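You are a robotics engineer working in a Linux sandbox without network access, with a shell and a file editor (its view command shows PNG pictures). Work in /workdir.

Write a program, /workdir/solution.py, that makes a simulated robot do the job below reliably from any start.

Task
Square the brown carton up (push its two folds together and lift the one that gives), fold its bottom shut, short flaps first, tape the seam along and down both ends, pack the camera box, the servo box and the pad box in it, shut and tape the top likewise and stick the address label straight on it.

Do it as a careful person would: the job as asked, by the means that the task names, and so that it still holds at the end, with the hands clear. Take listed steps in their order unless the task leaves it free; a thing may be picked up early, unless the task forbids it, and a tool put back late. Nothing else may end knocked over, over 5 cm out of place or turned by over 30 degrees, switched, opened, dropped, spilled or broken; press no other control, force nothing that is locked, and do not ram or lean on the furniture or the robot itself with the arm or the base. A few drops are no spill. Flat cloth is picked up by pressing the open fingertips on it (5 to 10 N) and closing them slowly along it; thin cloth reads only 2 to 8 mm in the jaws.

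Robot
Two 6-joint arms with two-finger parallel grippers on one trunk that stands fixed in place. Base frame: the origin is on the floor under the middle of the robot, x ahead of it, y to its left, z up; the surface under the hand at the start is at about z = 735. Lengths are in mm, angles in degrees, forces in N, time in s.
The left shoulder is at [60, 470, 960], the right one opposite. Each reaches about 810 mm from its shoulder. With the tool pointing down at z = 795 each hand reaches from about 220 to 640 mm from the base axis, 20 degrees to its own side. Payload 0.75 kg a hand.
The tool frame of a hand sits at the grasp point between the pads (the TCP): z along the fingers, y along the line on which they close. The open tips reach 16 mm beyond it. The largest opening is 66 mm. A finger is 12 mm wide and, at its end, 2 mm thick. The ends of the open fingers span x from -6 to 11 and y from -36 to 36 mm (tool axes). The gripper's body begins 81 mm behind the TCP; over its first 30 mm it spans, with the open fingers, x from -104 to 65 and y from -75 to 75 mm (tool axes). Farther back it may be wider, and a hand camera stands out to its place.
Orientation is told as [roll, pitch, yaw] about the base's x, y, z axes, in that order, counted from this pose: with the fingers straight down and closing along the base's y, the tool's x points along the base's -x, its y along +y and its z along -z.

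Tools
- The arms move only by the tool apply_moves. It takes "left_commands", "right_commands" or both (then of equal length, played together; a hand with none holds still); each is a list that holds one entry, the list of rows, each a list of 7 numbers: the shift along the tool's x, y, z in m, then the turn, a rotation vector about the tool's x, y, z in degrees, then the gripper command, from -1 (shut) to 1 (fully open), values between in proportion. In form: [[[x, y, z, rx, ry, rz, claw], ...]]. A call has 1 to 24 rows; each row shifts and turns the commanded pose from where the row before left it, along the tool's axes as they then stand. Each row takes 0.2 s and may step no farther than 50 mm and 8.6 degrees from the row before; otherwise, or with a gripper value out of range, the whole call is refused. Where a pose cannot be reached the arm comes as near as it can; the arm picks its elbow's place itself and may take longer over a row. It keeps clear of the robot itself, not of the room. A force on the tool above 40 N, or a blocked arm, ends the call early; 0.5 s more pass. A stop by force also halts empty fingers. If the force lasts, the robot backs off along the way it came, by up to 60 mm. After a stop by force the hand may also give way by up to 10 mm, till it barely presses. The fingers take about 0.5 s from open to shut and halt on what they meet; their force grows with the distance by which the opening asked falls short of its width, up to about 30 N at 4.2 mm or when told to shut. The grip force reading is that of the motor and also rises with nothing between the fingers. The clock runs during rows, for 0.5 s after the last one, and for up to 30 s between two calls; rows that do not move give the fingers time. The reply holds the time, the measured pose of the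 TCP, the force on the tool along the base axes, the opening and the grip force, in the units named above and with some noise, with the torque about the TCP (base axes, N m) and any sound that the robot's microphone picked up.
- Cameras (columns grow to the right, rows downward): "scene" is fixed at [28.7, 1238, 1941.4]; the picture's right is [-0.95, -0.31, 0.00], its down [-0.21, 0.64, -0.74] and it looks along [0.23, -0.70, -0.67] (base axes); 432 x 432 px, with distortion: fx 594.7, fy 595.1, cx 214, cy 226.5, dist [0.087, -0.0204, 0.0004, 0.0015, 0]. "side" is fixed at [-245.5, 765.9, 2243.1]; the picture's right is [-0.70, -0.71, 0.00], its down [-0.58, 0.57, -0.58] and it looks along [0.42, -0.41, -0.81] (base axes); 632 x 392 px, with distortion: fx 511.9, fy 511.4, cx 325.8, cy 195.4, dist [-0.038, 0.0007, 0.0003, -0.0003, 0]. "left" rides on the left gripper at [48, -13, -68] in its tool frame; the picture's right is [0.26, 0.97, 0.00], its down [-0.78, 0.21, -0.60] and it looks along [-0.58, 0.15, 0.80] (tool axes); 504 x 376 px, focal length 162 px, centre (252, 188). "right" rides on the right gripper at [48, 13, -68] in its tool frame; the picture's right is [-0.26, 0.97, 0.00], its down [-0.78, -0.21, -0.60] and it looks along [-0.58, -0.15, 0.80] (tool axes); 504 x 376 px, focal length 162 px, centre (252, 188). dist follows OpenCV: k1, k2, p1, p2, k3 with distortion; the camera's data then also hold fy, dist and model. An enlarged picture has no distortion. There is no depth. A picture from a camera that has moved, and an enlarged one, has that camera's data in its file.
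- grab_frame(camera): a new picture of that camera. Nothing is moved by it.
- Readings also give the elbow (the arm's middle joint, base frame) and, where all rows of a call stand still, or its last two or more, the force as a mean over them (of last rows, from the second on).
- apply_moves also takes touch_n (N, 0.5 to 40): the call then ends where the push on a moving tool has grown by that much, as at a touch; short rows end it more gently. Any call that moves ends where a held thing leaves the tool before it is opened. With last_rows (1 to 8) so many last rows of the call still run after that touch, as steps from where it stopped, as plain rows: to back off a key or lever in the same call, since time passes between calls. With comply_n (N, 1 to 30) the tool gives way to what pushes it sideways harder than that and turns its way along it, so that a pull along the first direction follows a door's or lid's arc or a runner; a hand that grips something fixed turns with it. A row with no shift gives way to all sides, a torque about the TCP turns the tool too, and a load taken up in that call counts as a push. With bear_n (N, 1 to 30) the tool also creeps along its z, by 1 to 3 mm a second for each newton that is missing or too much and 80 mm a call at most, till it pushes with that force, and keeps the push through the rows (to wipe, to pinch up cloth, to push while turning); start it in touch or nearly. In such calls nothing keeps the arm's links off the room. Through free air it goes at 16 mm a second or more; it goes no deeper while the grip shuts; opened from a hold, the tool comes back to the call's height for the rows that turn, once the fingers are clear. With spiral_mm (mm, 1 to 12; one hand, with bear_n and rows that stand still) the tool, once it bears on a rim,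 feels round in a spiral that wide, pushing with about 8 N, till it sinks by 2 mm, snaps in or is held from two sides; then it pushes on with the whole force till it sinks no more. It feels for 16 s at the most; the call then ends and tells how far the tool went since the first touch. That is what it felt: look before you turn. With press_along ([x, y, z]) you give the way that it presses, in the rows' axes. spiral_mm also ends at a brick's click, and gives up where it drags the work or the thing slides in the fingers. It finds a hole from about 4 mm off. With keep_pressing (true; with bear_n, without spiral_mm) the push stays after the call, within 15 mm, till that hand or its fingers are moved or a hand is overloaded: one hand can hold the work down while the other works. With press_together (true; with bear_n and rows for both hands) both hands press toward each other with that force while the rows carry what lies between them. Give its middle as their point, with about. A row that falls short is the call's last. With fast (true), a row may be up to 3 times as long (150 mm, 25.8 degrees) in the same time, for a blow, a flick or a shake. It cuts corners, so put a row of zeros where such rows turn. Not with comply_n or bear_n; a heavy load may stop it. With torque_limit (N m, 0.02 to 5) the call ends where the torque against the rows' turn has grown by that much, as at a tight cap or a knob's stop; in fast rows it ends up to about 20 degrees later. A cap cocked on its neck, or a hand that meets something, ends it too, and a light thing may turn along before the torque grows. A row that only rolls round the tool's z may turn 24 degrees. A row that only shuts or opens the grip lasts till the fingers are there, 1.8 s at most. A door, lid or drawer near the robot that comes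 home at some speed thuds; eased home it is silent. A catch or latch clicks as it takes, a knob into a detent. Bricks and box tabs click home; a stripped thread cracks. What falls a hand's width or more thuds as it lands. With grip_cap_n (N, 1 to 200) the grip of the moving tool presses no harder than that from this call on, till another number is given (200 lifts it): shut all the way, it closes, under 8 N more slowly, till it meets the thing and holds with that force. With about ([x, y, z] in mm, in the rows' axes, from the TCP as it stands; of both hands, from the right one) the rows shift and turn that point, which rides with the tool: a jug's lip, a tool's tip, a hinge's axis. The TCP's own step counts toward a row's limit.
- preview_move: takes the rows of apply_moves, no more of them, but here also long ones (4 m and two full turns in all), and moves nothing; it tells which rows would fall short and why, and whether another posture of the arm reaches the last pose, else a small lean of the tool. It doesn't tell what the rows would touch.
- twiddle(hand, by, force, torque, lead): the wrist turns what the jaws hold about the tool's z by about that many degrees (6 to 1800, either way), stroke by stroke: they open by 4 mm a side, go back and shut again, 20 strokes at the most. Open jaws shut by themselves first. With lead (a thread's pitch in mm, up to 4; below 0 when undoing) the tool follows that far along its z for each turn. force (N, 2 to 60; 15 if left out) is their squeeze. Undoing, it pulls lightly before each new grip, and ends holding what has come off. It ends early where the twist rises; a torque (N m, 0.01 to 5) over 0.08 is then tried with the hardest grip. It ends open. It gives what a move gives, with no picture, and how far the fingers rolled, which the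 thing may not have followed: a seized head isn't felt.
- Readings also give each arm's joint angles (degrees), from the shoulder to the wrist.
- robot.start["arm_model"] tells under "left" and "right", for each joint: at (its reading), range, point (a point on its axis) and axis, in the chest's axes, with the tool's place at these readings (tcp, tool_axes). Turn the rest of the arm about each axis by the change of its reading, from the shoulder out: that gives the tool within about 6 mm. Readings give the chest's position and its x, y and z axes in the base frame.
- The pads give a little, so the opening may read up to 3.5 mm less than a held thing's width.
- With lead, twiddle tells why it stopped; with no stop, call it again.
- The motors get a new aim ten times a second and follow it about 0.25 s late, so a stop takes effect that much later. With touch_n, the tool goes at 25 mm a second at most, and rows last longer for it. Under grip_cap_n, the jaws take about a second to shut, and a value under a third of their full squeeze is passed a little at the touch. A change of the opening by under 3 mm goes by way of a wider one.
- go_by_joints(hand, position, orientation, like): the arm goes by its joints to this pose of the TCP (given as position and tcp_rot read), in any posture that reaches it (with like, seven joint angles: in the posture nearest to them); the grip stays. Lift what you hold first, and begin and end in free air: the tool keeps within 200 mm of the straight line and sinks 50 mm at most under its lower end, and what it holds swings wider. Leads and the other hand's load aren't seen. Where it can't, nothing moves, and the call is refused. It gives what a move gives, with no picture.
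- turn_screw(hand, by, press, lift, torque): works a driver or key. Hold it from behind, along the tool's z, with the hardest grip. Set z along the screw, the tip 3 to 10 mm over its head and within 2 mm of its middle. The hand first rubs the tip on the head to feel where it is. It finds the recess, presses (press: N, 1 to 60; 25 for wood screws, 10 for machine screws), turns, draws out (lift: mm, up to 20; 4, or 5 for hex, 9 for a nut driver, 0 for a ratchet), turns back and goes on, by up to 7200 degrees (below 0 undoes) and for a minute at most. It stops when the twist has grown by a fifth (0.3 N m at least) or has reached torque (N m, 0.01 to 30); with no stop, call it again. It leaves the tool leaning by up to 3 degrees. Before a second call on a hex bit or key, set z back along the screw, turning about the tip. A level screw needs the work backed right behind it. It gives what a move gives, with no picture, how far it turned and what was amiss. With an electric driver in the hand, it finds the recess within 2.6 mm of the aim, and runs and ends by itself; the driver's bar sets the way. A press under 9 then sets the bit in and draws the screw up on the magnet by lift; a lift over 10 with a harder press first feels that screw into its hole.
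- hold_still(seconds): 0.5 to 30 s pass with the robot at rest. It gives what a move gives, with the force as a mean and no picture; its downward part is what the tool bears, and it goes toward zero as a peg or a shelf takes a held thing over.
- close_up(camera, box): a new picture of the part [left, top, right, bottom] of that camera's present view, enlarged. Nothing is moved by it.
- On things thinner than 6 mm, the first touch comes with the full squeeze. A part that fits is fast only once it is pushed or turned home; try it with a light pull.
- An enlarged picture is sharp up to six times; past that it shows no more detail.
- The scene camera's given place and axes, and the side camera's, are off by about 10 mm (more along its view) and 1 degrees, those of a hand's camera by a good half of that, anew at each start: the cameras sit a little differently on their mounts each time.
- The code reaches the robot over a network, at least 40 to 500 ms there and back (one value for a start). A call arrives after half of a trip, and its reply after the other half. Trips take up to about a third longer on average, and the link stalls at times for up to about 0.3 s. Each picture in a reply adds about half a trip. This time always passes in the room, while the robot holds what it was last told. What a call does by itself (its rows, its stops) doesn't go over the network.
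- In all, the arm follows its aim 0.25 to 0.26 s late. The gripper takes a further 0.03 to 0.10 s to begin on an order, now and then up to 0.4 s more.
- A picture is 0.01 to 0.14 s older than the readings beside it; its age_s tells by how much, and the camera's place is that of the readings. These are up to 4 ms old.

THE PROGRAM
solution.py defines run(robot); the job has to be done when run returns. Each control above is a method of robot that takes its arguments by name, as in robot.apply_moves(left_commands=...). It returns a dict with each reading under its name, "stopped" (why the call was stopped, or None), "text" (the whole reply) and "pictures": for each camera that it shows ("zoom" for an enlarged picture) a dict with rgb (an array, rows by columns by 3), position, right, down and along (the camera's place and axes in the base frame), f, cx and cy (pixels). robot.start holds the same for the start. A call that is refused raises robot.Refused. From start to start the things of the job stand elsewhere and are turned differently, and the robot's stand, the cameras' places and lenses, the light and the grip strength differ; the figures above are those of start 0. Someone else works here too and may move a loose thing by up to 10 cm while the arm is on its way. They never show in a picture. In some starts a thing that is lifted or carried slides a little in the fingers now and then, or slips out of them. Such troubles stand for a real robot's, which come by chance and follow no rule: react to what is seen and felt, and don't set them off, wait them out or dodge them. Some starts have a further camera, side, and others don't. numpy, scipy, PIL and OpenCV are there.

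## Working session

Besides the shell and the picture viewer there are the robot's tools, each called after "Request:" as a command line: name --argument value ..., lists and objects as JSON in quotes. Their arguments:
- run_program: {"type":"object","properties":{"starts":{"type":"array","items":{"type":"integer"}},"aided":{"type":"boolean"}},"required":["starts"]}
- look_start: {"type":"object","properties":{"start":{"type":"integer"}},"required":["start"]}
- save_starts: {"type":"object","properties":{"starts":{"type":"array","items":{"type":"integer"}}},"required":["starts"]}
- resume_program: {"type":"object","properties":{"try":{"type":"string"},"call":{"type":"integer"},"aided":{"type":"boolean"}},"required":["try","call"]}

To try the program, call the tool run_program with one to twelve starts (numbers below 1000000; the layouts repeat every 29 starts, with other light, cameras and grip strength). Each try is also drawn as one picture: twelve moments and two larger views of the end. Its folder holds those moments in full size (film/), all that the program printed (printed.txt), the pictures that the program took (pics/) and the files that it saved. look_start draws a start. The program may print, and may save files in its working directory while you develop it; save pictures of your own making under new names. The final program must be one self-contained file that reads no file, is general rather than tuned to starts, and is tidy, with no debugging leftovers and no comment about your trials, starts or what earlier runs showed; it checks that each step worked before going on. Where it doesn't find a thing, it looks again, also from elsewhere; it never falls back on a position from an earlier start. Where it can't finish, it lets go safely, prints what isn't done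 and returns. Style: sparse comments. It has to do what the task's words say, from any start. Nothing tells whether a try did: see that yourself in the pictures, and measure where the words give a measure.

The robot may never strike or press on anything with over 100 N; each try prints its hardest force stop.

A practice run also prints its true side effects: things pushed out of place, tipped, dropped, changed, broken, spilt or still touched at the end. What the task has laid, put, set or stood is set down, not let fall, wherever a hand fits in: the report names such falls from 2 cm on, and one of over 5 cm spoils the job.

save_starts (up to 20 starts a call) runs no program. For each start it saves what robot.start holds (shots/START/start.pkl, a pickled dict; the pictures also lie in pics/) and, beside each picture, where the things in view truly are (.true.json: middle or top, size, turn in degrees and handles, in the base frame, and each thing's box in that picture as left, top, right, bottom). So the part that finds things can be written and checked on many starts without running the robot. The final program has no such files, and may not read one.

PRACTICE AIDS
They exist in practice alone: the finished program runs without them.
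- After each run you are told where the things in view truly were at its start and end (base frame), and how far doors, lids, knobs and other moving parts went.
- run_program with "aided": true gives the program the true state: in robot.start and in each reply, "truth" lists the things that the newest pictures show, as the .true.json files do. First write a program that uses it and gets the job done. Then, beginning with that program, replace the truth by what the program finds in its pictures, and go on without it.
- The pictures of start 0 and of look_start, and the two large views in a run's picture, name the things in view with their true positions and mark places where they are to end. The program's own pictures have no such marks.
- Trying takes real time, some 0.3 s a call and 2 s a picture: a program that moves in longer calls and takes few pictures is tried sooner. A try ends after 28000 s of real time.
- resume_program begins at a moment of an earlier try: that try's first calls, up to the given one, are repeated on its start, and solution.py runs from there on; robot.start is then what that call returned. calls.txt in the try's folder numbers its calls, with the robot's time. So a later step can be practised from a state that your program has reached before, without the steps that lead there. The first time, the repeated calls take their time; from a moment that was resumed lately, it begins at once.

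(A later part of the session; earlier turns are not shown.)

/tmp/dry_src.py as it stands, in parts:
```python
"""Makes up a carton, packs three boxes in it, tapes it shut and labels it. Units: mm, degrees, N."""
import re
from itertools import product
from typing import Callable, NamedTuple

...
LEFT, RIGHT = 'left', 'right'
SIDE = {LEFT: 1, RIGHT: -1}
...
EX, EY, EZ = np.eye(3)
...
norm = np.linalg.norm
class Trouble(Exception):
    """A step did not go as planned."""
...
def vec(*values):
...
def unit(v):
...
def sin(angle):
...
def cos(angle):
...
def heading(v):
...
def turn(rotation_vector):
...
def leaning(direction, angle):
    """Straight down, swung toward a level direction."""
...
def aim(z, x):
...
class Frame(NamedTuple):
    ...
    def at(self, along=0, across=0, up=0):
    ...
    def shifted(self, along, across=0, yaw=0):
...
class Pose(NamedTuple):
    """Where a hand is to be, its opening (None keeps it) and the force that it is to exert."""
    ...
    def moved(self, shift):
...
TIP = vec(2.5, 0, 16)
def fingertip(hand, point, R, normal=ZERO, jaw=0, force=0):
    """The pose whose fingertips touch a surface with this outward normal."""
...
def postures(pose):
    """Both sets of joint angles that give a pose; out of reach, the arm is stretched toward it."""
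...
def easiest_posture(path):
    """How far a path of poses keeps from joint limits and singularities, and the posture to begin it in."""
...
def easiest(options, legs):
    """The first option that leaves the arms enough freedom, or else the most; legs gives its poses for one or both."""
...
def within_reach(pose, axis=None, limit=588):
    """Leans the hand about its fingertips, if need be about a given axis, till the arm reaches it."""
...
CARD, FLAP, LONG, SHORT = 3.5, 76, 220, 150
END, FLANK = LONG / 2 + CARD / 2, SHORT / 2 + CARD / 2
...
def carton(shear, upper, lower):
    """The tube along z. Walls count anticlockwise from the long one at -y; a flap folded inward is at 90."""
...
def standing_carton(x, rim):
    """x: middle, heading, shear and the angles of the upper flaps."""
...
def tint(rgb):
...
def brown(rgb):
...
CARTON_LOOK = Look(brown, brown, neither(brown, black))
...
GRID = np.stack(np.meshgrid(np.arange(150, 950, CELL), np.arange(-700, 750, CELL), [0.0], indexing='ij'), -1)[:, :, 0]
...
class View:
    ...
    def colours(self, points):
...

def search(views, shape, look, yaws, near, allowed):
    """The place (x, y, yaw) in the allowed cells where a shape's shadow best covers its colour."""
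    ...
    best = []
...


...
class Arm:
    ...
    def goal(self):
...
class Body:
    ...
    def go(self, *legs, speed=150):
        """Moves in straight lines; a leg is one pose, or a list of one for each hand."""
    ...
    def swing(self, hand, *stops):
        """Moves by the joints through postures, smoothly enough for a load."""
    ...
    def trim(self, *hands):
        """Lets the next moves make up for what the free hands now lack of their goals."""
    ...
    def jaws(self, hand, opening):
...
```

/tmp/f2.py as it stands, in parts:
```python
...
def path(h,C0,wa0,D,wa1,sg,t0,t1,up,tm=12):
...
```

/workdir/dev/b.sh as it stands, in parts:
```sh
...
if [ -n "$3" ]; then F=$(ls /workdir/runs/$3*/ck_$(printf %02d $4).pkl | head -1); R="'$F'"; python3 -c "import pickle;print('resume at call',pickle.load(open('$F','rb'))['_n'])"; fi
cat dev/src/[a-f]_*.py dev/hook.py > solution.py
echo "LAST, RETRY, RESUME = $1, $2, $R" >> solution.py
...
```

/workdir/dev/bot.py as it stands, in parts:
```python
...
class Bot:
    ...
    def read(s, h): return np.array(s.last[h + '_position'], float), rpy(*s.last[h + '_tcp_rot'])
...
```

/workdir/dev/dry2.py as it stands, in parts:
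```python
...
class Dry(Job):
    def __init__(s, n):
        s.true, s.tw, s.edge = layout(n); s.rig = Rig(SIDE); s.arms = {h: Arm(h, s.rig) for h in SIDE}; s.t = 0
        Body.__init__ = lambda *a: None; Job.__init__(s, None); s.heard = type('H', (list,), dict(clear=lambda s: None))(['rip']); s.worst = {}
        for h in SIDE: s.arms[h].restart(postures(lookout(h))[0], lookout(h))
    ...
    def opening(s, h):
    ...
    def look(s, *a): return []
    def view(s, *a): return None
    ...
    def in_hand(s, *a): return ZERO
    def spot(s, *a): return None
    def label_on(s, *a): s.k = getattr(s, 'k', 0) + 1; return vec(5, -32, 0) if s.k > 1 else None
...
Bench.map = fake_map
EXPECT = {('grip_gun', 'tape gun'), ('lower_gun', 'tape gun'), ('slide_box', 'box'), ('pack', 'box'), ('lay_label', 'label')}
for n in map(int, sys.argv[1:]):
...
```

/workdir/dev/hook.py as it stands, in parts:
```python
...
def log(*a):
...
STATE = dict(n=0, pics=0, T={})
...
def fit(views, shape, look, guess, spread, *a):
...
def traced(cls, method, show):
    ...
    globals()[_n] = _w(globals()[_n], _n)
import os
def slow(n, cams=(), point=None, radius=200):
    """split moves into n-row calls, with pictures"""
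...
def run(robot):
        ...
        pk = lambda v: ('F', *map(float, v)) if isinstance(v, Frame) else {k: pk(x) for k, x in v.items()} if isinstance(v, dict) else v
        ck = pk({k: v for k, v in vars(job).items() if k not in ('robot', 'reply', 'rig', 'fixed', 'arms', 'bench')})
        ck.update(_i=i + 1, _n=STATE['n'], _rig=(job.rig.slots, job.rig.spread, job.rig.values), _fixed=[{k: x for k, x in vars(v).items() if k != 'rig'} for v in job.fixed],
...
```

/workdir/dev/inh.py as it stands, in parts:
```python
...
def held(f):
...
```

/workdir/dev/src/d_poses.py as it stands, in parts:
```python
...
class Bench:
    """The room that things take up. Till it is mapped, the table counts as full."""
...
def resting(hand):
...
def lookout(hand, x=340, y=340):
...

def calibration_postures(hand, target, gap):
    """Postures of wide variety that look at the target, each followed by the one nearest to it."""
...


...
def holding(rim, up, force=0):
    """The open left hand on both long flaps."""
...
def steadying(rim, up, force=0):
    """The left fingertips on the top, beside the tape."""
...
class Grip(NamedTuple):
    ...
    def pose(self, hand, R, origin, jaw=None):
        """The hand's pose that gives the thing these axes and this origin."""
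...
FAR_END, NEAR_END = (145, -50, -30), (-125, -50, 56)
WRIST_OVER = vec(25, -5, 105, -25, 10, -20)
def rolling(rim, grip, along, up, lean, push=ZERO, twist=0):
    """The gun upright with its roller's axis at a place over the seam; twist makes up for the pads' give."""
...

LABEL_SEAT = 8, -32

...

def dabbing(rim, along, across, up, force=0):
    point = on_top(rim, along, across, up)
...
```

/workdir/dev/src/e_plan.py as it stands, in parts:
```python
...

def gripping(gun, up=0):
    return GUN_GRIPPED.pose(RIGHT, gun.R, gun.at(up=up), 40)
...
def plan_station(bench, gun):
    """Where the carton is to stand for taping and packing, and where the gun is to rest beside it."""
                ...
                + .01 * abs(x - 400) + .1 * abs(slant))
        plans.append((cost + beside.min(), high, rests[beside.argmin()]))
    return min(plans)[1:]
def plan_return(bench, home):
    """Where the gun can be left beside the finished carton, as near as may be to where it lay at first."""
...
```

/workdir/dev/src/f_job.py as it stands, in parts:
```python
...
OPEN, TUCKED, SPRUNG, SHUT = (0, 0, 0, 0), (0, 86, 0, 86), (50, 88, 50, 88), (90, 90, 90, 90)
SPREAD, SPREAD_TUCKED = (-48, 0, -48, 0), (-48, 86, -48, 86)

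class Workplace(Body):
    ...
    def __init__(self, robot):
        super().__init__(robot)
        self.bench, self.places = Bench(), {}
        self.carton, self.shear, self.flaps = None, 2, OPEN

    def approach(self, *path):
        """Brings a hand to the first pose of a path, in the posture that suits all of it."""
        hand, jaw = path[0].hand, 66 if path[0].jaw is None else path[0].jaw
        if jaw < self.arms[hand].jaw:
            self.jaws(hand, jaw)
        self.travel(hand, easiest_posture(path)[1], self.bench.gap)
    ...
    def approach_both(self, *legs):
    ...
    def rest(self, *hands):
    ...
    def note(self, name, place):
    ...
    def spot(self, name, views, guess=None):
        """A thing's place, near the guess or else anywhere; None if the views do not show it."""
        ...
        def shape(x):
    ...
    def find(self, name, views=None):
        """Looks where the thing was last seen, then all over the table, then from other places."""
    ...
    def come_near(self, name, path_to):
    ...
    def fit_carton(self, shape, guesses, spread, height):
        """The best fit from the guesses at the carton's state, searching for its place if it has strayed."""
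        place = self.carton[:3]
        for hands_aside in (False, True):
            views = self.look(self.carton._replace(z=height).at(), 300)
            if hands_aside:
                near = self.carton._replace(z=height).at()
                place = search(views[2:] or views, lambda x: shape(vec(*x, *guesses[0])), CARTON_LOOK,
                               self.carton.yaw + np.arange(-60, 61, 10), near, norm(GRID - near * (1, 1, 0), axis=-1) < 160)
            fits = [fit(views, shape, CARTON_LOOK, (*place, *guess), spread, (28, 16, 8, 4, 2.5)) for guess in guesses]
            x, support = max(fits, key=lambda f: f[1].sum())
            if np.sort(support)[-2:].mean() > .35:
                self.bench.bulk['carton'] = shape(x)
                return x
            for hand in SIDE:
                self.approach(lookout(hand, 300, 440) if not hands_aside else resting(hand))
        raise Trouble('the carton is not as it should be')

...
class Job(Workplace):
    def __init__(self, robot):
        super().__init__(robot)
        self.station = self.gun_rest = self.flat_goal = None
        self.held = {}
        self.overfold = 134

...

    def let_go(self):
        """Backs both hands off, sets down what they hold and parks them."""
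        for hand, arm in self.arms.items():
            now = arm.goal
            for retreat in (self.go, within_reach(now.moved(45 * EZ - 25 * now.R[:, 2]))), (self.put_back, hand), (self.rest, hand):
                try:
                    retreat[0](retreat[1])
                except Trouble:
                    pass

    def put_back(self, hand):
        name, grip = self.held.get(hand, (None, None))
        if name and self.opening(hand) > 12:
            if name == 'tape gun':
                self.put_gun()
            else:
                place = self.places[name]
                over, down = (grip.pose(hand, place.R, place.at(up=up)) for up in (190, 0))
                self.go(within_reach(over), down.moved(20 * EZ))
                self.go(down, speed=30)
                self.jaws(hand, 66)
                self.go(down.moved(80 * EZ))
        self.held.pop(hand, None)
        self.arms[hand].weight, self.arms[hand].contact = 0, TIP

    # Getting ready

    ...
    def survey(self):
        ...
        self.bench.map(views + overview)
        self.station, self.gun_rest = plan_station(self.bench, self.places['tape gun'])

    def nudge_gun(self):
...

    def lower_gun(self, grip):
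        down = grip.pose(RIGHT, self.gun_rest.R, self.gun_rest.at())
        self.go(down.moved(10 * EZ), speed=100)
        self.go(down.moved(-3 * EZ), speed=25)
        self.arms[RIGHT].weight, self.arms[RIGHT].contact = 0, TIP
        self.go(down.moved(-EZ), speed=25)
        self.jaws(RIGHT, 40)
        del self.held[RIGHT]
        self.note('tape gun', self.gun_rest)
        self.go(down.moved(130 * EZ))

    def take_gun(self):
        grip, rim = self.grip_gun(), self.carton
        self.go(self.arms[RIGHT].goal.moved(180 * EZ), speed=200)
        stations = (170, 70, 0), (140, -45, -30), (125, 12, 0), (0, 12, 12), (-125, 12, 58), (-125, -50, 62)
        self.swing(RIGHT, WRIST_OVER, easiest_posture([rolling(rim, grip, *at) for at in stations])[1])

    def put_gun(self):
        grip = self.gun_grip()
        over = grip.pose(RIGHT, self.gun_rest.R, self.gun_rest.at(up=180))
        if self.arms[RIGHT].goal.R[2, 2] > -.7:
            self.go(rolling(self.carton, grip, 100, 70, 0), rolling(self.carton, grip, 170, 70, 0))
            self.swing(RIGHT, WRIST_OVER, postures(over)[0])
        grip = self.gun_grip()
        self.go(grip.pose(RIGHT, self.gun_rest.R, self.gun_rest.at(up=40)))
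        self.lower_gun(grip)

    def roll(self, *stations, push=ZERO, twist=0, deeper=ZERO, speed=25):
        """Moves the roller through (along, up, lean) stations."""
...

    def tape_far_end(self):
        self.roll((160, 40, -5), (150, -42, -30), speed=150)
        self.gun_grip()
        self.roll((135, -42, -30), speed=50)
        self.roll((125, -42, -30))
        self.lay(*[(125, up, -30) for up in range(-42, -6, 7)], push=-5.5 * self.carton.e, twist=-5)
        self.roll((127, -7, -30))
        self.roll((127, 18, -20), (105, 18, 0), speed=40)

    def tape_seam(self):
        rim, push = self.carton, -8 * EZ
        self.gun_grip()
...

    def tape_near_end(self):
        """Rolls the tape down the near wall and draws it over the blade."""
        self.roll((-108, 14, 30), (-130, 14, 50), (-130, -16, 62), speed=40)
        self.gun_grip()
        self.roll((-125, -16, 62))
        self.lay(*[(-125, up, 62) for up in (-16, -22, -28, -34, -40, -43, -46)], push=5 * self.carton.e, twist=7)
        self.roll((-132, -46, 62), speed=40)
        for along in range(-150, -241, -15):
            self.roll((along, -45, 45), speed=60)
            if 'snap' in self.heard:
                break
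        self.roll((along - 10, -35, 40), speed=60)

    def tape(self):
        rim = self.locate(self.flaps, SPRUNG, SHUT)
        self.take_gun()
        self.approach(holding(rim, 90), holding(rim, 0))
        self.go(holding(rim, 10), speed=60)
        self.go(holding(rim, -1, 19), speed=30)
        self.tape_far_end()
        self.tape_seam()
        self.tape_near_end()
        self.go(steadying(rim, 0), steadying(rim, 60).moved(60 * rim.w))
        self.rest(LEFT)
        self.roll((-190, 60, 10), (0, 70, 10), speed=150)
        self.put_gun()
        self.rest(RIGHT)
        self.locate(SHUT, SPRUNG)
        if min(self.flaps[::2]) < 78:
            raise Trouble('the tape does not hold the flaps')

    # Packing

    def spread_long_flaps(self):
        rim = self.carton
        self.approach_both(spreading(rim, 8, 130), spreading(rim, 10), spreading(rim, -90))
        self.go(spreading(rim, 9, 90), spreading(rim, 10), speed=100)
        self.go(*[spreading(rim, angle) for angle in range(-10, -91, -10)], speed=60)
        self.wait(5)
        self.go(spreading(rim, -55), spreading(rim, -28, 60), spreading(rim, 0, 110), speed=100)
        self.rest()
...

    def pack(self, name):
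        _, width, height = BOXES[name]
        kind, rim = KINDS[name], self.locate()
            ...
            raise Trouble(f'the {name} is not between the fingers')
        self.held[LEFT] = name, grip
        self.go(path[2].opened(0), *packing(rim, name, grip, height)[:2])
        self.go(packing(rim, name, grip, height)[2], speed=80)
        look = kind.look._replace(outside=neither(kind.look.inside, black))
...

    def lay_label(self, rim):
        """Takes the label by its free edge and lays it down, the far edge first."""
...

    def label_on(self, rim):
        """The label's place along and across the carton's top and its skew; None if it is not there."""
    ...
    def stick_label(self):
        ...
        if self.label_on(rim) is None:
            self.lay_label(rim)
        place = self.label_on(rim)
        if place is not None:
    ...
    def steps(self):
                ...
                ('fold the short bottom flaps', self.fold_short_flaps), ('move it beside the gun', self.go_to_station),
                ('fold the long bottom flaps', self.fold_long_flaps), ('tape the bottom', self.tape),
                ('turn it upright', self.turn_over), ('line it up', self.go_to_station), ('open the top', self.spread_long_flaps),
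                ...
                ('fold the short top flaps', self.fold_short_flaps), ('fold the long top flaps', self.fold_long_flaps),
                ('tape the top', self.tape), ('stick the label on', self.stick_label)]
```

```bash
cd /workdir; python3 - <<'E'
import sys; sys.path.insert(0,'dev'); from sub import sub
sub('a', "import re\n", "import re\nfrom contextlib import suppress\n")
sub('e', "plans.append((cost + beside.min(), high, rests[beside.argmin()]))", "plans.append((cost + beside.min(), high.shifted(0, -DRIFT), rests[beside.argmin()]))")
sub('e', "def gripping(", "DRIFT = 9  # how far sliding and folding push the carton to the left\n\n\ndef gripping(")
sub('f', "SPREAD, SPREAD_TUCKED = (-48, 0, -48, 0), (-48, 86, -48, 86)", "SPREAD = -48, 0, -48, 0")
sub('f', """        self.bench, self.places = Bench(), {}
        self.carton, self.shear, self.flaps = None, 2, OPEN
""", """        self.bench, self.places, self.held = Bench(), {}, {}
        self.carton, self.shear, self.flaps = None, 2, OPEN
        self.carton_views = []
""")
sub('f', """        if jaw < self.arms[hand].jaw:
""", """        if hand in self.held:
            raise Trouble(f'the {hand} hand is not free')
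        if jaw < self.arms[hand].jaw:
""")
sub('f', """        for hands_aside in (False, True):
            views = self.look(self.carton._replace(z=height).at(), 300)
            if hands_aside:
                near = self.carton._replace(z=height).at()
                place = search(views[2:] or views, lambda x: shape(vec(*x, *guesses[0])), CARTON_LOOK,
                               self.carton.yaw + np.arange(-60, 61, 10), near, norm(GRID - near * (1, 1, 0), axis=-1) < 160)
            fits = [fit(views, shape, CARTON_LOOK, (*place, *guess), spread, (28, 16, 8, 4, 2.5)) for guess in guesses]
            x, support = max(fits, key=lambda f: f[1].sum())
            if np.sort(support)[-2:].mean() > .35:
                self.bench.bulk['carton'] = shape(x)
                return x
            for hand in SIDE:
                self.approach(lookout(hand, 300, 440) if not hands_aside else resting(hand))
""", """        for strayed in False, True:
            if strayed:
                self.approach_both([lookout(hand, 300, 440) for hand in SIDE])
            views = self.look(near, 300)
            if strayed:
                yaws, around = self.carton.yaw + np.arange(-60, 61, 10), norm(GRID - near * (1, 1, 0), axis=-1) < 160
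                place = search(views[2:] or views, lambda x: shape(vec(*x, *guesses[0])), CARTON_LOOK, yaws, near, around)
            fits = [fit(views, shape, CARTON_LOOK, (*place, *guess), spread, (28, 16, 8, 4, 2.5)) for guess in guesses]
            x, support = max(fits, key=lambda f: f[1].sum() + .05 * (f is fits[0]))
            if np.sort(support)[-2:].mean() > .35:
                self.bench.bulk['carton'], self.carton_views = shape(x), views
                return x
""")
sub('f', """        \"\"\"The best fit from the guesses at the carton's state, searching for its place if it has strayed.\"\"\"
        place = self.carton[:3]
""", """        \"\"\"The best fit from the guesses at the carton's state, of which the first is the likeliest.\"\"\"
        place, near = self.carton[:3], self.carton._replace(z=height).at()
""")
sub('f', """        self.station = self.gun_rest = self.flat_goal = None
        self.held = {}
""", """        self.station = self.gun_home = self.gun_rest = None
""")
s=open('dev/src/f_job.py').read()
a=s.index("    def let_go(self)"); b=s.index("    # Getting ready")
s=s[:a]+'''    def let_go(self):
        """Backs both hands off, sets down what they hold and parks them."""
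        for hand, action in product(SIDE, (self.back_off, self.set_down, self.set_down, self.rest)):
            with suppress(Trouble):
                action(hand)

    def back_off(self, hand):
        if hand not in self.held:
            now = self.arms[hand].goal
            self.go(within_reach(now.moved(45 * EZ - 25 * now.R[:, 2])), speed=80)

    def set_down(self, hand):
        name, _ = self.held.get(hand, (None, None))
        if name == 'label':
            self.lay_label()
        elif name and self.opening(hand) > 12:
            self.put_gun() if name == 'tape gun' else self.put_box_back()
        self.forget_load(hand)

    def forget_load(self, hand):
        self.held.pop(hand, None)
        self.arms[hand].weight, self.arms[hand].contact = 0, TIP

'''+s[b:]
a=s.index("    def lower_gun(self"); b=s.index("    def roll(self")
s=s[:a]+'''    def lower_gun(self, grip):
        down = grip.pose(RIGHT, self.gun_rest.R, self.gun_rest.at())
        self.go(down.moved(10 * EZ), speed=100)
        self.go(down.moved(-3 * EZ), speed=25)
        self.forget_load(RIGHT)
        self.go(down.moved(-EZ), speed=25)
        self.jaws(RIGHT, 40)
        self.note('tape gun', self.gun_rest)
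        self.go(down.moved(130 * EZ))

    def take_gun(self):
        grip, rim = self.grip_gun(), self.carton
        self.go(self.arms[RIGHT].goal.moved(180 * EZ), speed=100)
        stations = (170, 70, 0), FAR_END, (125, 12, 0), (0, 12, 12), (-125, 12, 58), NEAR_END
        self.swing(RIGHT, WRIST_OVER, easiest_posture([rolling(rim, grip, *at) for at in stations])[1])

    def put_gun(self):
        grip, rim, hand = self.gun_grip(), self.carton, self.arms[RIGHT].goal
        over = grip.pose(RIGHT, self.gun_rest.R, self.gun_rest.at(up=180))
        if hand.R[2, 2] > -.7:
            along = (hand.p + hand.R @ self.arms[RIGHT].contact - rim.at()) @ rim.e
            self.roll((np.clip(1.3 * along, -180, 170), 70, 0), (170, 70, 0), speed=120)
            self.swing(RIGHT, WRIST_OVER, postures(over)[0])
            grip = self.gun_grip()
        self.go(grip.pose(RIGHT, self.gun_rest.R, self.gun_rest.at(up=40)))
        self.lower_gun(grip)

'''+s[b:]
a=s.index("    def tape_far_end(self"); b=s.index("    def tape_seam(self")
s=s[:a]+'''    def tape_far_end(self):
        _, low, lean = FAR_END
        self.roll((160, 40, -5), FAR_END, speed=150)
        self.gun_grip()
        self.roll((135, low, lean), speed=50)
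        self.roll((125, low, lean))
        self.lay(*[(125, up, lean) for up in np.linspace(low, -7, 7)], push=-5.5 * self.carton.e, twist=-5)
        self.roll((127, -7, lean))
        self.roll((127, 18, -20), (105, 18, 0), speed=40)

'''+s[b:]
a=s.index("    def tape_near_end(self"); b=s.index("    # Packing")
s=s[:a]+'''    def tape_near_end(self):
        """Rolls the tape down the near wall and draws it over the blade."""
        _, low, lean = NEAR_END
        self.roll((-108, 14, 30), (-130, 14, 50), (-130, -16, lean), speed=40)
        self.gun_grip()
        self.roll((-125, -16, lean))
        self.lay(*[(-125, up, lean) for up in np.linspace(-16, low, 7)], push=5 * self.carton.e, twist=7)
        self.roll((-132, low, lean), speed=40)
        for along, lean in zip(range(-145, -251, -15), (48, 38, 30, 24, 20, 17, 15, 15)):
            self.roll((along, low, lean), speed=60)
            if 'snap' in self.heard:
                return
        raise Trouble('the tape is not cut')

    def is_taped(self):
        """Whether the flaps are down and the tape's hue stands out from the card on top and at both ends."""
        self.approach(inspecting(self.carton))
        rim = self.locate(SHUT, SPRUNG)
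        patches = [(rim.at(along, 0, CARD), EZ) for along in (-75, 0, 75)]
        patches += [(rim.at(end * (END + CARD / 2), 0, -25), end * rim.e) for end in (-1, 1)]
        contrasts = [max(strip_contrast(view, *patch, rim.w) for view in self.carton_views) for patch in patches]
        return min(self.flaps[::2]) > 78 and min(contrasts) > .05

    def tape(self, last):
        rim = self.locate(self.flaps, SPRUNG, SHUT)
        if min(self.flaps[::2]) > 70 and self.is_taped():
            return
        self.take_gun()
        self.approach(holding(rim, 90), holding(rim, 0))
        self.go(holding(rim, 10), speed=60)
        self.go(holding(rim, -1, 19), speed=30)
        self.tape_far_end()
        self.tape_seam()
        self.tape_near_end()
        self.go(steadying(rim, 0), steadying(rim, 60).moved(60 * rim.w))
        self.rest(LEFT)
        if last:
            self.bench.bulk['carton'] = standing_carton(vec(*rim[:3], 90, *SHUT), rim.z)
            self.gun_rest = plan_return(self.bench, self.gun_home)
        self.put_gun()
        if not self.is_taped():
            raise Trouble('the tape does not run along the seam and down both ends')

'''+s[b:]
a=s.index("    def lay_label(self"); b=s.index("    def label_on(self")
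s=s[:a]+'''    def take_label(self):
        """Peels the label off its feeder by its free edge."""
        def way(label, grip):
            return ([label_pinch(label, grip, *at) for at in ((-75, 70, 58, 24), (-40, 0), (-80, 130))]
                    + [label_pinch(label_seat(self.carton), grip, *at) for at in LAYING])

        label = self.find('label')
        roll = easiest((0, 180), lambda roll: [[pose] for pose in way(label, roll)])
        label = self.come_near('label', lambda label: way(label, roll))
        self.go(label_pinch(label, roll, -65, 0))
        self.trim(RIGHT)
        self.go(label_pinch(label, roll, -40, 0), speed=40)
        self.jaws(RIGHT, 0)
        self.go(label_pinch(label, roll, -60, 12), label_pinch(label, roll, -80, 60), speed=40)
        self.held[RIGHT] = 'label', roll
        self.go(label_pinch(label, roll, -80, 130), label_pinch(label_seat(self.carton), roll, *LAYING[0]))
        if self.spot('label', self.look(label.at(), 150, [RIGHT]), label):
            self.forget_load(RIGHT)
            raise Trouble('the label has stayed on its feeder')

    def lay_label(self):
        """Lays the label down, the far edge first, and draws the fingers away from it."""
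        way = [label_pinch(label_seat(self.carton), self.held[RIGHT][1], *at) for at in LAYING]
        self.forget_load(RIGHT)
        self.go(way[1])
        self.go(*way[2:-1], speed=30)
        self.go(way[-1], speed=80)
        self.rest(RIGHT)

'''+s[b:]
open('dev/src/f_job.py','w').write(s)
sub('f', """            self.lay_label(rim)
""", """            self.take_label()
            self.lay_label()
""")
sub('f', "('tape the bottom', self.tape)", "('tape the bottom', self.tape, False)")
sub('f', "('tape the top', self.tape)", "('tape the top', self.tape, True)")
sub('f', """        self.station, self.gun_rest = plan_station(self.bench, self.places['tape gun'])
""", """        self.gun_home = self.places['tape gun']
        self.station, self.gun_rest = plan_station(self.bench, self.gun_home)
""")
sub('f', """    def pack(self, name):
""", """    def put_box_back(self):
        name, grip = self.held[LEFT]
        place, now = self.places[name], self.arms[LEFT].goal
        over, down = (within_reach(grip.pose(LEFT, place.R, place.at(up=up)), limit=596) for up in (190, 0))
        self.go(within_reach(now.moved((over.p - now.p) * EZ)), over, down.moved(20 * EZ))
        self.go(down, speed=30)
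        self.forget_load(LEFT)
        self.jaws(LEFT, 66)
        self.go(down.moved(80 * EZ))

    def pack(self, name):
""")
sub('f', """        self.held[LEFT] = name, grip
""", """        self.held[LEFT] = name, grip
        self.note(name, place._replace(yaw=heading((path[1].R @ grip.R)[:, 0])))
""")
s=open('dev/src/d_poses.py').read()
a=s.index("LABEL_SEAT = "); b=s.index("def dabbing")
s=s[:a]+'''LABEL_SEAT = 0, -32
# The fingertips' way from the label's seat: along, up, lean and opening.
LAYING = ((-22, 130), (-22, 80), (-25, 55), (-34, 37, 55), (-37, 24, 52), (-38, 18, 50), (-38, 17, 50, 10),
          (-60, 18, 50), (-72, 24, 50), (-72, 80, 50))


def label_seat(rim):
    return rim.shifted(*LABEL_SEAT)._replace(z=rim.z + CARD / 2)


def label_pinch(label, roll, along, up, lean=58, jaw=None):
    """The right hand at the near edge of a label, its jaws above and below it."""
    R = aim(leaning(label.e, lean) * cos(40) + label.w * sin(40), label.w) @ turn(roll * EZ)
    return fingertip(RIGHT, label.at(along, 0, up), R, jaw=jaw)


'''+s[b:]
open('dev/src/d_poses.py','w').write(s)
sub('d', """def calibration_postures(""", '''def inspecting(rim):
    """The right hand where it sees the carton's top and far end."""
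    p = rim.at(215, -150, 130)
    return Pose(RIGHT, p, aim(rim.at(80, 0, -40) - p, -EX))


def calibration_postures(''')
sub('b', """def search(views,""", '''def strip_contrast(view, middle, normal, across):
    """How much warmer in hue a strip through a point of the carton is than the card beside it."""
    view.place(np.zeros(6))
    if unit(view.position - middle) @ normal < .15:
        return 0
    line = middle + np.linspace(-10, 10, 5)[:, None] * np.cross(across, normal)
    strip, card = (view.colours(line + vec(*offsets)[:, None, None] * across).reshape(-1, 3)
                   for offsets in ((-12, -6, 6, 12), (-52, -42, 42, 52)))
    if brown(card).mean() < .5:
        return 0
    return np.median(tint(strip)[0]) - np.median(tint(card[brown(card)])[0])


def search(views,''')
s=open('dev/hook.py').read()
s=s.replace("import os\n", """_sc = strip_contrast
def strip_contrast(view, *a):
    o = _sc(view, *a); STATE.setdefault('sc', []).append(int(o * 100)); return o
traced(Job, 'is_taped', lambda s, o: log('   is_taped', o, np.reshape(STATE.pop('sc'), (5, -1)).tolist()))
import os
""").replace("('robot', 'reply', 'rig', 'fixed', 'arms', 'bench')","('robot', 'reply', 'rig', 'fixed', 'arms', 'bench', 'carton_views')")
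open('dev/hook.py','w').write(s)
s=open('dev/dry2.py').read()
s=s.replace("(['rip'])","(['rip'])").replace("    def spot(s, *a)","    def is_taped(s): s.approach(inspecting(s.carton)); s.flaps = SHUT; return True\n    def tape_near_end(s):\n        try: Job.tape_near_end(s)\n        except Trouble as e: assert 'not cut' in str(e), e\n    def spot(s, *a)").replace("('lay_label', 'label')","('take_label', 'label')")
open('dev/dry2.py','w').write(s)
E
for n in "0 4 1" "9 6 10"; do python3 dev/dry2.py $n & done; wait
```

```text
Traceback (most recent call last):
  File "/workdir/dev/dry2.py", line 66, in <module>
    try: step(*args)
         ~~~~^^^^^^^
  File "/tmp/dry_src.py", line 1853, in stick_label
    self.take_label()
    ~~~~~~~~~~~~~~~^^
  File "/tmp/dry_src.py", line 1828, in take_label
    self.go(label_pinch(label, roll, -80, 130), label_pinch(label_seat(self.carton), roll, *LAYING[0]))
    ~~~~~~~^^^^^^^^^^^^^^^^^^^^^^^^^^^^^^^^^^^^^^^^^^^^^^^^^^^^^^^^^^^^^^^^^^^^^^^^^^^^^^^^^^^^^^^^^^^^
  File "/tmp/dry_src.py", line 724, in go
    self.send(tracks)
    ~~~~~~~~~^^^^^^^^
  File "/workdir/dev/dry2.py", line 38, in send
    if i % 2 == 0: s.watch(h, s.arms[h].q, 'go')
                   ~~~~~~~^^^^^^^^^^^^^^^^^^^^^^
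  File "/workdir/dev/dry2.py", line 26, in watch
    if h in s.held: name, grip = s.held[h]; pts = np.vstack([pts, carried_points(p, grip, KINDS[name].bulk)[::3]]); ign.append(name)
                                                                  ~~~~~~~~~~~~~~^^^^^^^^^^^^^^^^^^^^^^^^^^^
  File "/tmp/dry_src.py", line 1026, in carried_points
    return edge_points(placed(placed(parts, *grip), pose.R, pose.p))
                              ~~~~~~^^^^^^^^^^^^^^
TypeError: Value after * must be an iterable, not int
Traceback (most recent call last):
  File "/workdir/dev/dry2.py", line 66, in <module>
    try: step(*args)
         ~~~~^^^^^^^
  File "/tmp/dry_src.py", line 1853, in stick_label
    self.take_label()
    ~~~~~~~~~~~~~~~^^
  File "/tmp/dry_src.py", line 1828, in take_label
    self.go(label_pinch(label, roll, -80, 130), label_pinch(label_seat(self.carton), roll, *LAYING[0]))
    ~~~~~~~^^^^^^^^^^^^^^^^^^^^^^^^^^^^^^^^^^^^^^^^^^^^^^^^^^^^^^^^^^^^^^^^^^^^^^^^^^^^^^^^^^^^^^^^^^^^
  File "/tmp/dry_src.py", line 724, in go
    self.send(tracks)
    ~~~~~~~~~^^^^^^^^
  File "/workdir/dev/dry2.py", line 38, in send
    if i % 2 == 0: s.watch(h, s.arms[h].q, 'go')
                   ~~~~~~~^^^^^^^^^^^^^^^^^^^^^^
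  File "/workdir/dev/dry2.py", line 26, in watch
    if h in s.held: name, grip = s.held[h]; pts = np.vstack([pts, carried_points(p, grip, KINDS[name].bulk)[::3]]); ign.append(name)
                                                                  ~~~~~~~~~~~~~~^^^^^^^^^^^^^^^^^^^^^^^^^^^
  File "/tmp/dry_src.py", line 1026, in carried_points
    return edge_points(placed(placed(parts, *grip), pose.R, pose.p))
                              ~~~~~~^^^^^^^^^^^^^^
TypeError: Value after * must be an iterable, not int
```

```bash
cd /workdir; ls; ls dev dev/src; wc -l dev/src/*; cat dev/b.sh; cat dev/dry2.py
```

```text
__pycache__
dev
pics
runs
shots
solution.py
start0
dev:
L
an1.py
an2.py
an3.py
an4.py
an5.py
an6.py
an7.py
b.sh
bot.py
draw.py
dry.py
dry2.py
e1.py
e2.py
e3.py
e4.py
e5.py
eye.py
feas.py
fitk.py
fitk2.py
gmap.py
gun1.py
hook.py
inh.py
job.py
jt.py
kin.py
lay.py
lg.sh
lib0.py
maps.py
mk.sh
mont.py
ortho.py
src
sub.py
t1.py
vis0.py
wrap.py

dev/src:
a_geometry.py
b_vision.py
c_motion.py
d_poses.py
e_plan.py
f_job.py
g_run.py
  237 dev/src/a_geometry.py
  356 dev/src/b_vision.py
  210 dev/src/c_motion.py
  266 dev/src/d_poses.py
  108 dev/src/e_plan.py
  705 dev/src/f_job.py
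   10 dev/src/g_run.py
 1892 total
#!/bin/bash
# b.sh LAST RETRY [run-folder-prefix step]   (dev build)   |   b.sh final
cd /workdir
if [ "$1" = final ]; then cat dev/src/[a-g]_*.py > solution.py; python3 -m py_compile solution.py && echo built final; exit; fi
R=None
if [ -n "$3" ]; then F=$(ls /workdir/runs/$3*/ck_$(printf %02d $4).pkl | head -1); R="'$F'"; python3 -c "import pickle;print('resume at call',pickle.load(open('$F','rb'))['_n'])"; fi
cat dev/src/[a-f]_*.py dev/hook.py > solution.py
echo "LAST, RETRY, RESUME = $1, $2, $R" >> solution.py
python3 -m py_compile solution.py && echo built $R
if [ -f dev/extra.py ]; then cat dev/extra.py >> solution.py; fi
import sys, json, glob, traceback
src = ''.join(open(f).read() for f in sorted(glob.glob('/workdir/dev/src/[a-f]_*.py')))
open('/tmp/dry_src.py','w').write(src); exec(compile(src, '/tmp/dry_src.py', 'exec'))
np.set_printoptions(precision=0, suppress=True)
def layout(n):
    T = {}
    for f in glob.glob(f'/workdir/shots/{n}/pics/*.true.json'):
        for t in json.load(open(f))['things']: T[t['name']] = t
    g = lambda k, d: (*T[k]['centre'][:2], T[k]['yaw']) if k in T else d
    P = {'carton': g('brown carton', (435, 105, -90)), 'tape gun': g('red tape gun', (450, -270, 2)), 'label': g('address label', None), **{b: g(b, None) for b in BOXES}}
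    P['label'] = (*P['label'][:2], P['label'][2] + 90)
    tw = g('ball of twine', None)
    return {k: Frame(*v, KINDS[k].z) for k, v in P.items()}, tw, (tw[0] - 200 if tw else np.clip(P['carton'][0] - 200, 185, 335))
fit = lambda views, shape, look, guess, *a, **k: (vec(*guess), vec(.9, .9))
class Dry(Job):
    def __init__(s, n):
        s.true, s.tw, s.edge = layout(n); s.rig = Rig(SIDE); s.arms = {h: Arm(h, s.rig) for h in SIDE}; s.t = 0
        Body.__init__ = lambda *a: None; Job.__init__(s, None); s.heard = type('H', (list,), dict(clear=lambda s: None))(['rip']); s.worst = {}
        for h in SIDE: s.arms[h].restart(postures(lookout(h))[0], lookout(h))
    def joints(s, h): return s.arms[h].q
    def opening(s, h):
        f = sys._getframe(2).f_locals
        return s.arms[h].jaw or (f['width'] - 1.5 if 'width' in f else 21)
    def watch(s, h, q, kind):
        a = s.arms[h]; p = forward(h, q).opened(a.jaw); pts = hand_points(p); ign = ['carton'] if kind == 'go' else []
        if h in s.held: name, grip = s.held[h]; pts = np.vstack([pts, carried_points(p, grip, KINDS[name].bulk)[::3]]); ign.append(name)
        o = s.arms[OTHER[h]].goal
        G = {k: distance(v, pts).min() for k, v in s.bench.bulk.items() if k not in ign and k != 'robot'}; G['other'] = distance(placed(GRIPPER, o.R, o.p), pts).min()
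        G['reach'] = 606 - norm(wrist_reach(p)); G['limit'] = headroom(q) + 3
        for k, v in G.items():
            if v < 4:
                fr = [f.name for f in traceback.extract_stack() if f.filename == '/tmp/dry_src.py' and f.name not in ('go', 'travel', 'approach', 'swing', '<genexpr>', 'approach_both', 'roll', 'jaws')]
                key = (fr[-1] if fr else '', h[0], kind, k); s.worst[key] = min(s.worst.get(key, 9), v)
    def send(s, tracks):
        for i in range(len(next(iter(tracks.values())))):
            for h, t in tracks.items(): s.arms[h].row(*t[i])
            for h in tracks:
                if i % 2 == 0: s.watch(h, s.arms[h].q, 'go')
            s.t += .2
    def jump(s, h, q):
        for k in between(s.arms[h].q, q, 5): s.watch(h, k, 'jump')
        s.arms[h].restart(q, forward(h, q)); s.t += 2; return True
    def call(s, *a, **k): pass
    def look(s, *a): return []
    def view(s, *a): return None
    def calibrate(s): s.note('carton', s.true['carton']); return []
    def find(s, name, views=None): return s.note(name, s.places.get(name) or s.true[name])
    def fit_carton(s, shape, guesses, *a): x = vec(*s.carton[:3], *guesses[0]); s.bench.bulk['carton'] = shape(x); return x
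    def in_hand(s, *a): return ZERO
    def is_taped(s): s.approach(inspecting(s.carton)); s.flaps = SHUT; return True
    def tape_near_end(s):
        try: Job.tape_near_end(s)
        except Trouble as e: assert 'not cut' in str(e), e
    def spot(s, *a): return None
    def label_on(s, *a): s.k = getattr(s, 'k', 0) + 1; return vec(5, -32, 0) if s.k > 1 else None
def fake_map(b, views):
    del b.bulk['unknown']; b.edge = job.edge
    b.bulk['sheet'] = [upright(block(100, 380, 250, 100), max(job.edge + 500, 780), 0, 860)]
    if job.tw: b.bulk['twine'] = [upright(disc(40, 70), *job.tw[:2], 770)]
Bench.map = fake_map
EXPECT = {('grip_gun', 'tape gun'), ('lower_gun', 'tape gun'), ('slide_box', 'box'), ('pack', 'box'), ('take_label', 'label')}
for n in map(int, sys.argv[1:]):
    job = Dry(n); out = []
    for i, (name, step, *args) in enumerate(job.steps()):
        before = dict(job.places); job.worst = {}
        try: step(*args)
        except Trouble as e: out.append(f'{i} TROUBLE {e} {[f"{f.name}:{f.lineno}" for f in traceback.extract_tb(e.__traceback__)][1:3]}'); break
        moved = [f'{k.split()[0]}->({v.x:.0f},{v.y:.0f})' for k, v in job.places.items() if k in before and not v.near(before[k], 3, 2)]
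        w = [f'{"/".join(k)}={v:.0f}' for k, v in job.worst.items() if not (k[2] == 'go' and any(k[0] == a and b in k[3] for a, b in EXPECT))]
        if moved or w: out.append(f'{i} ' + ' '.join(moved + w))
    print(f'## {n} edge {job.edge:.0f} station {job.station[:3]} {job.t:.0f}s | ' + ' | '.join(out), flush=True)
```

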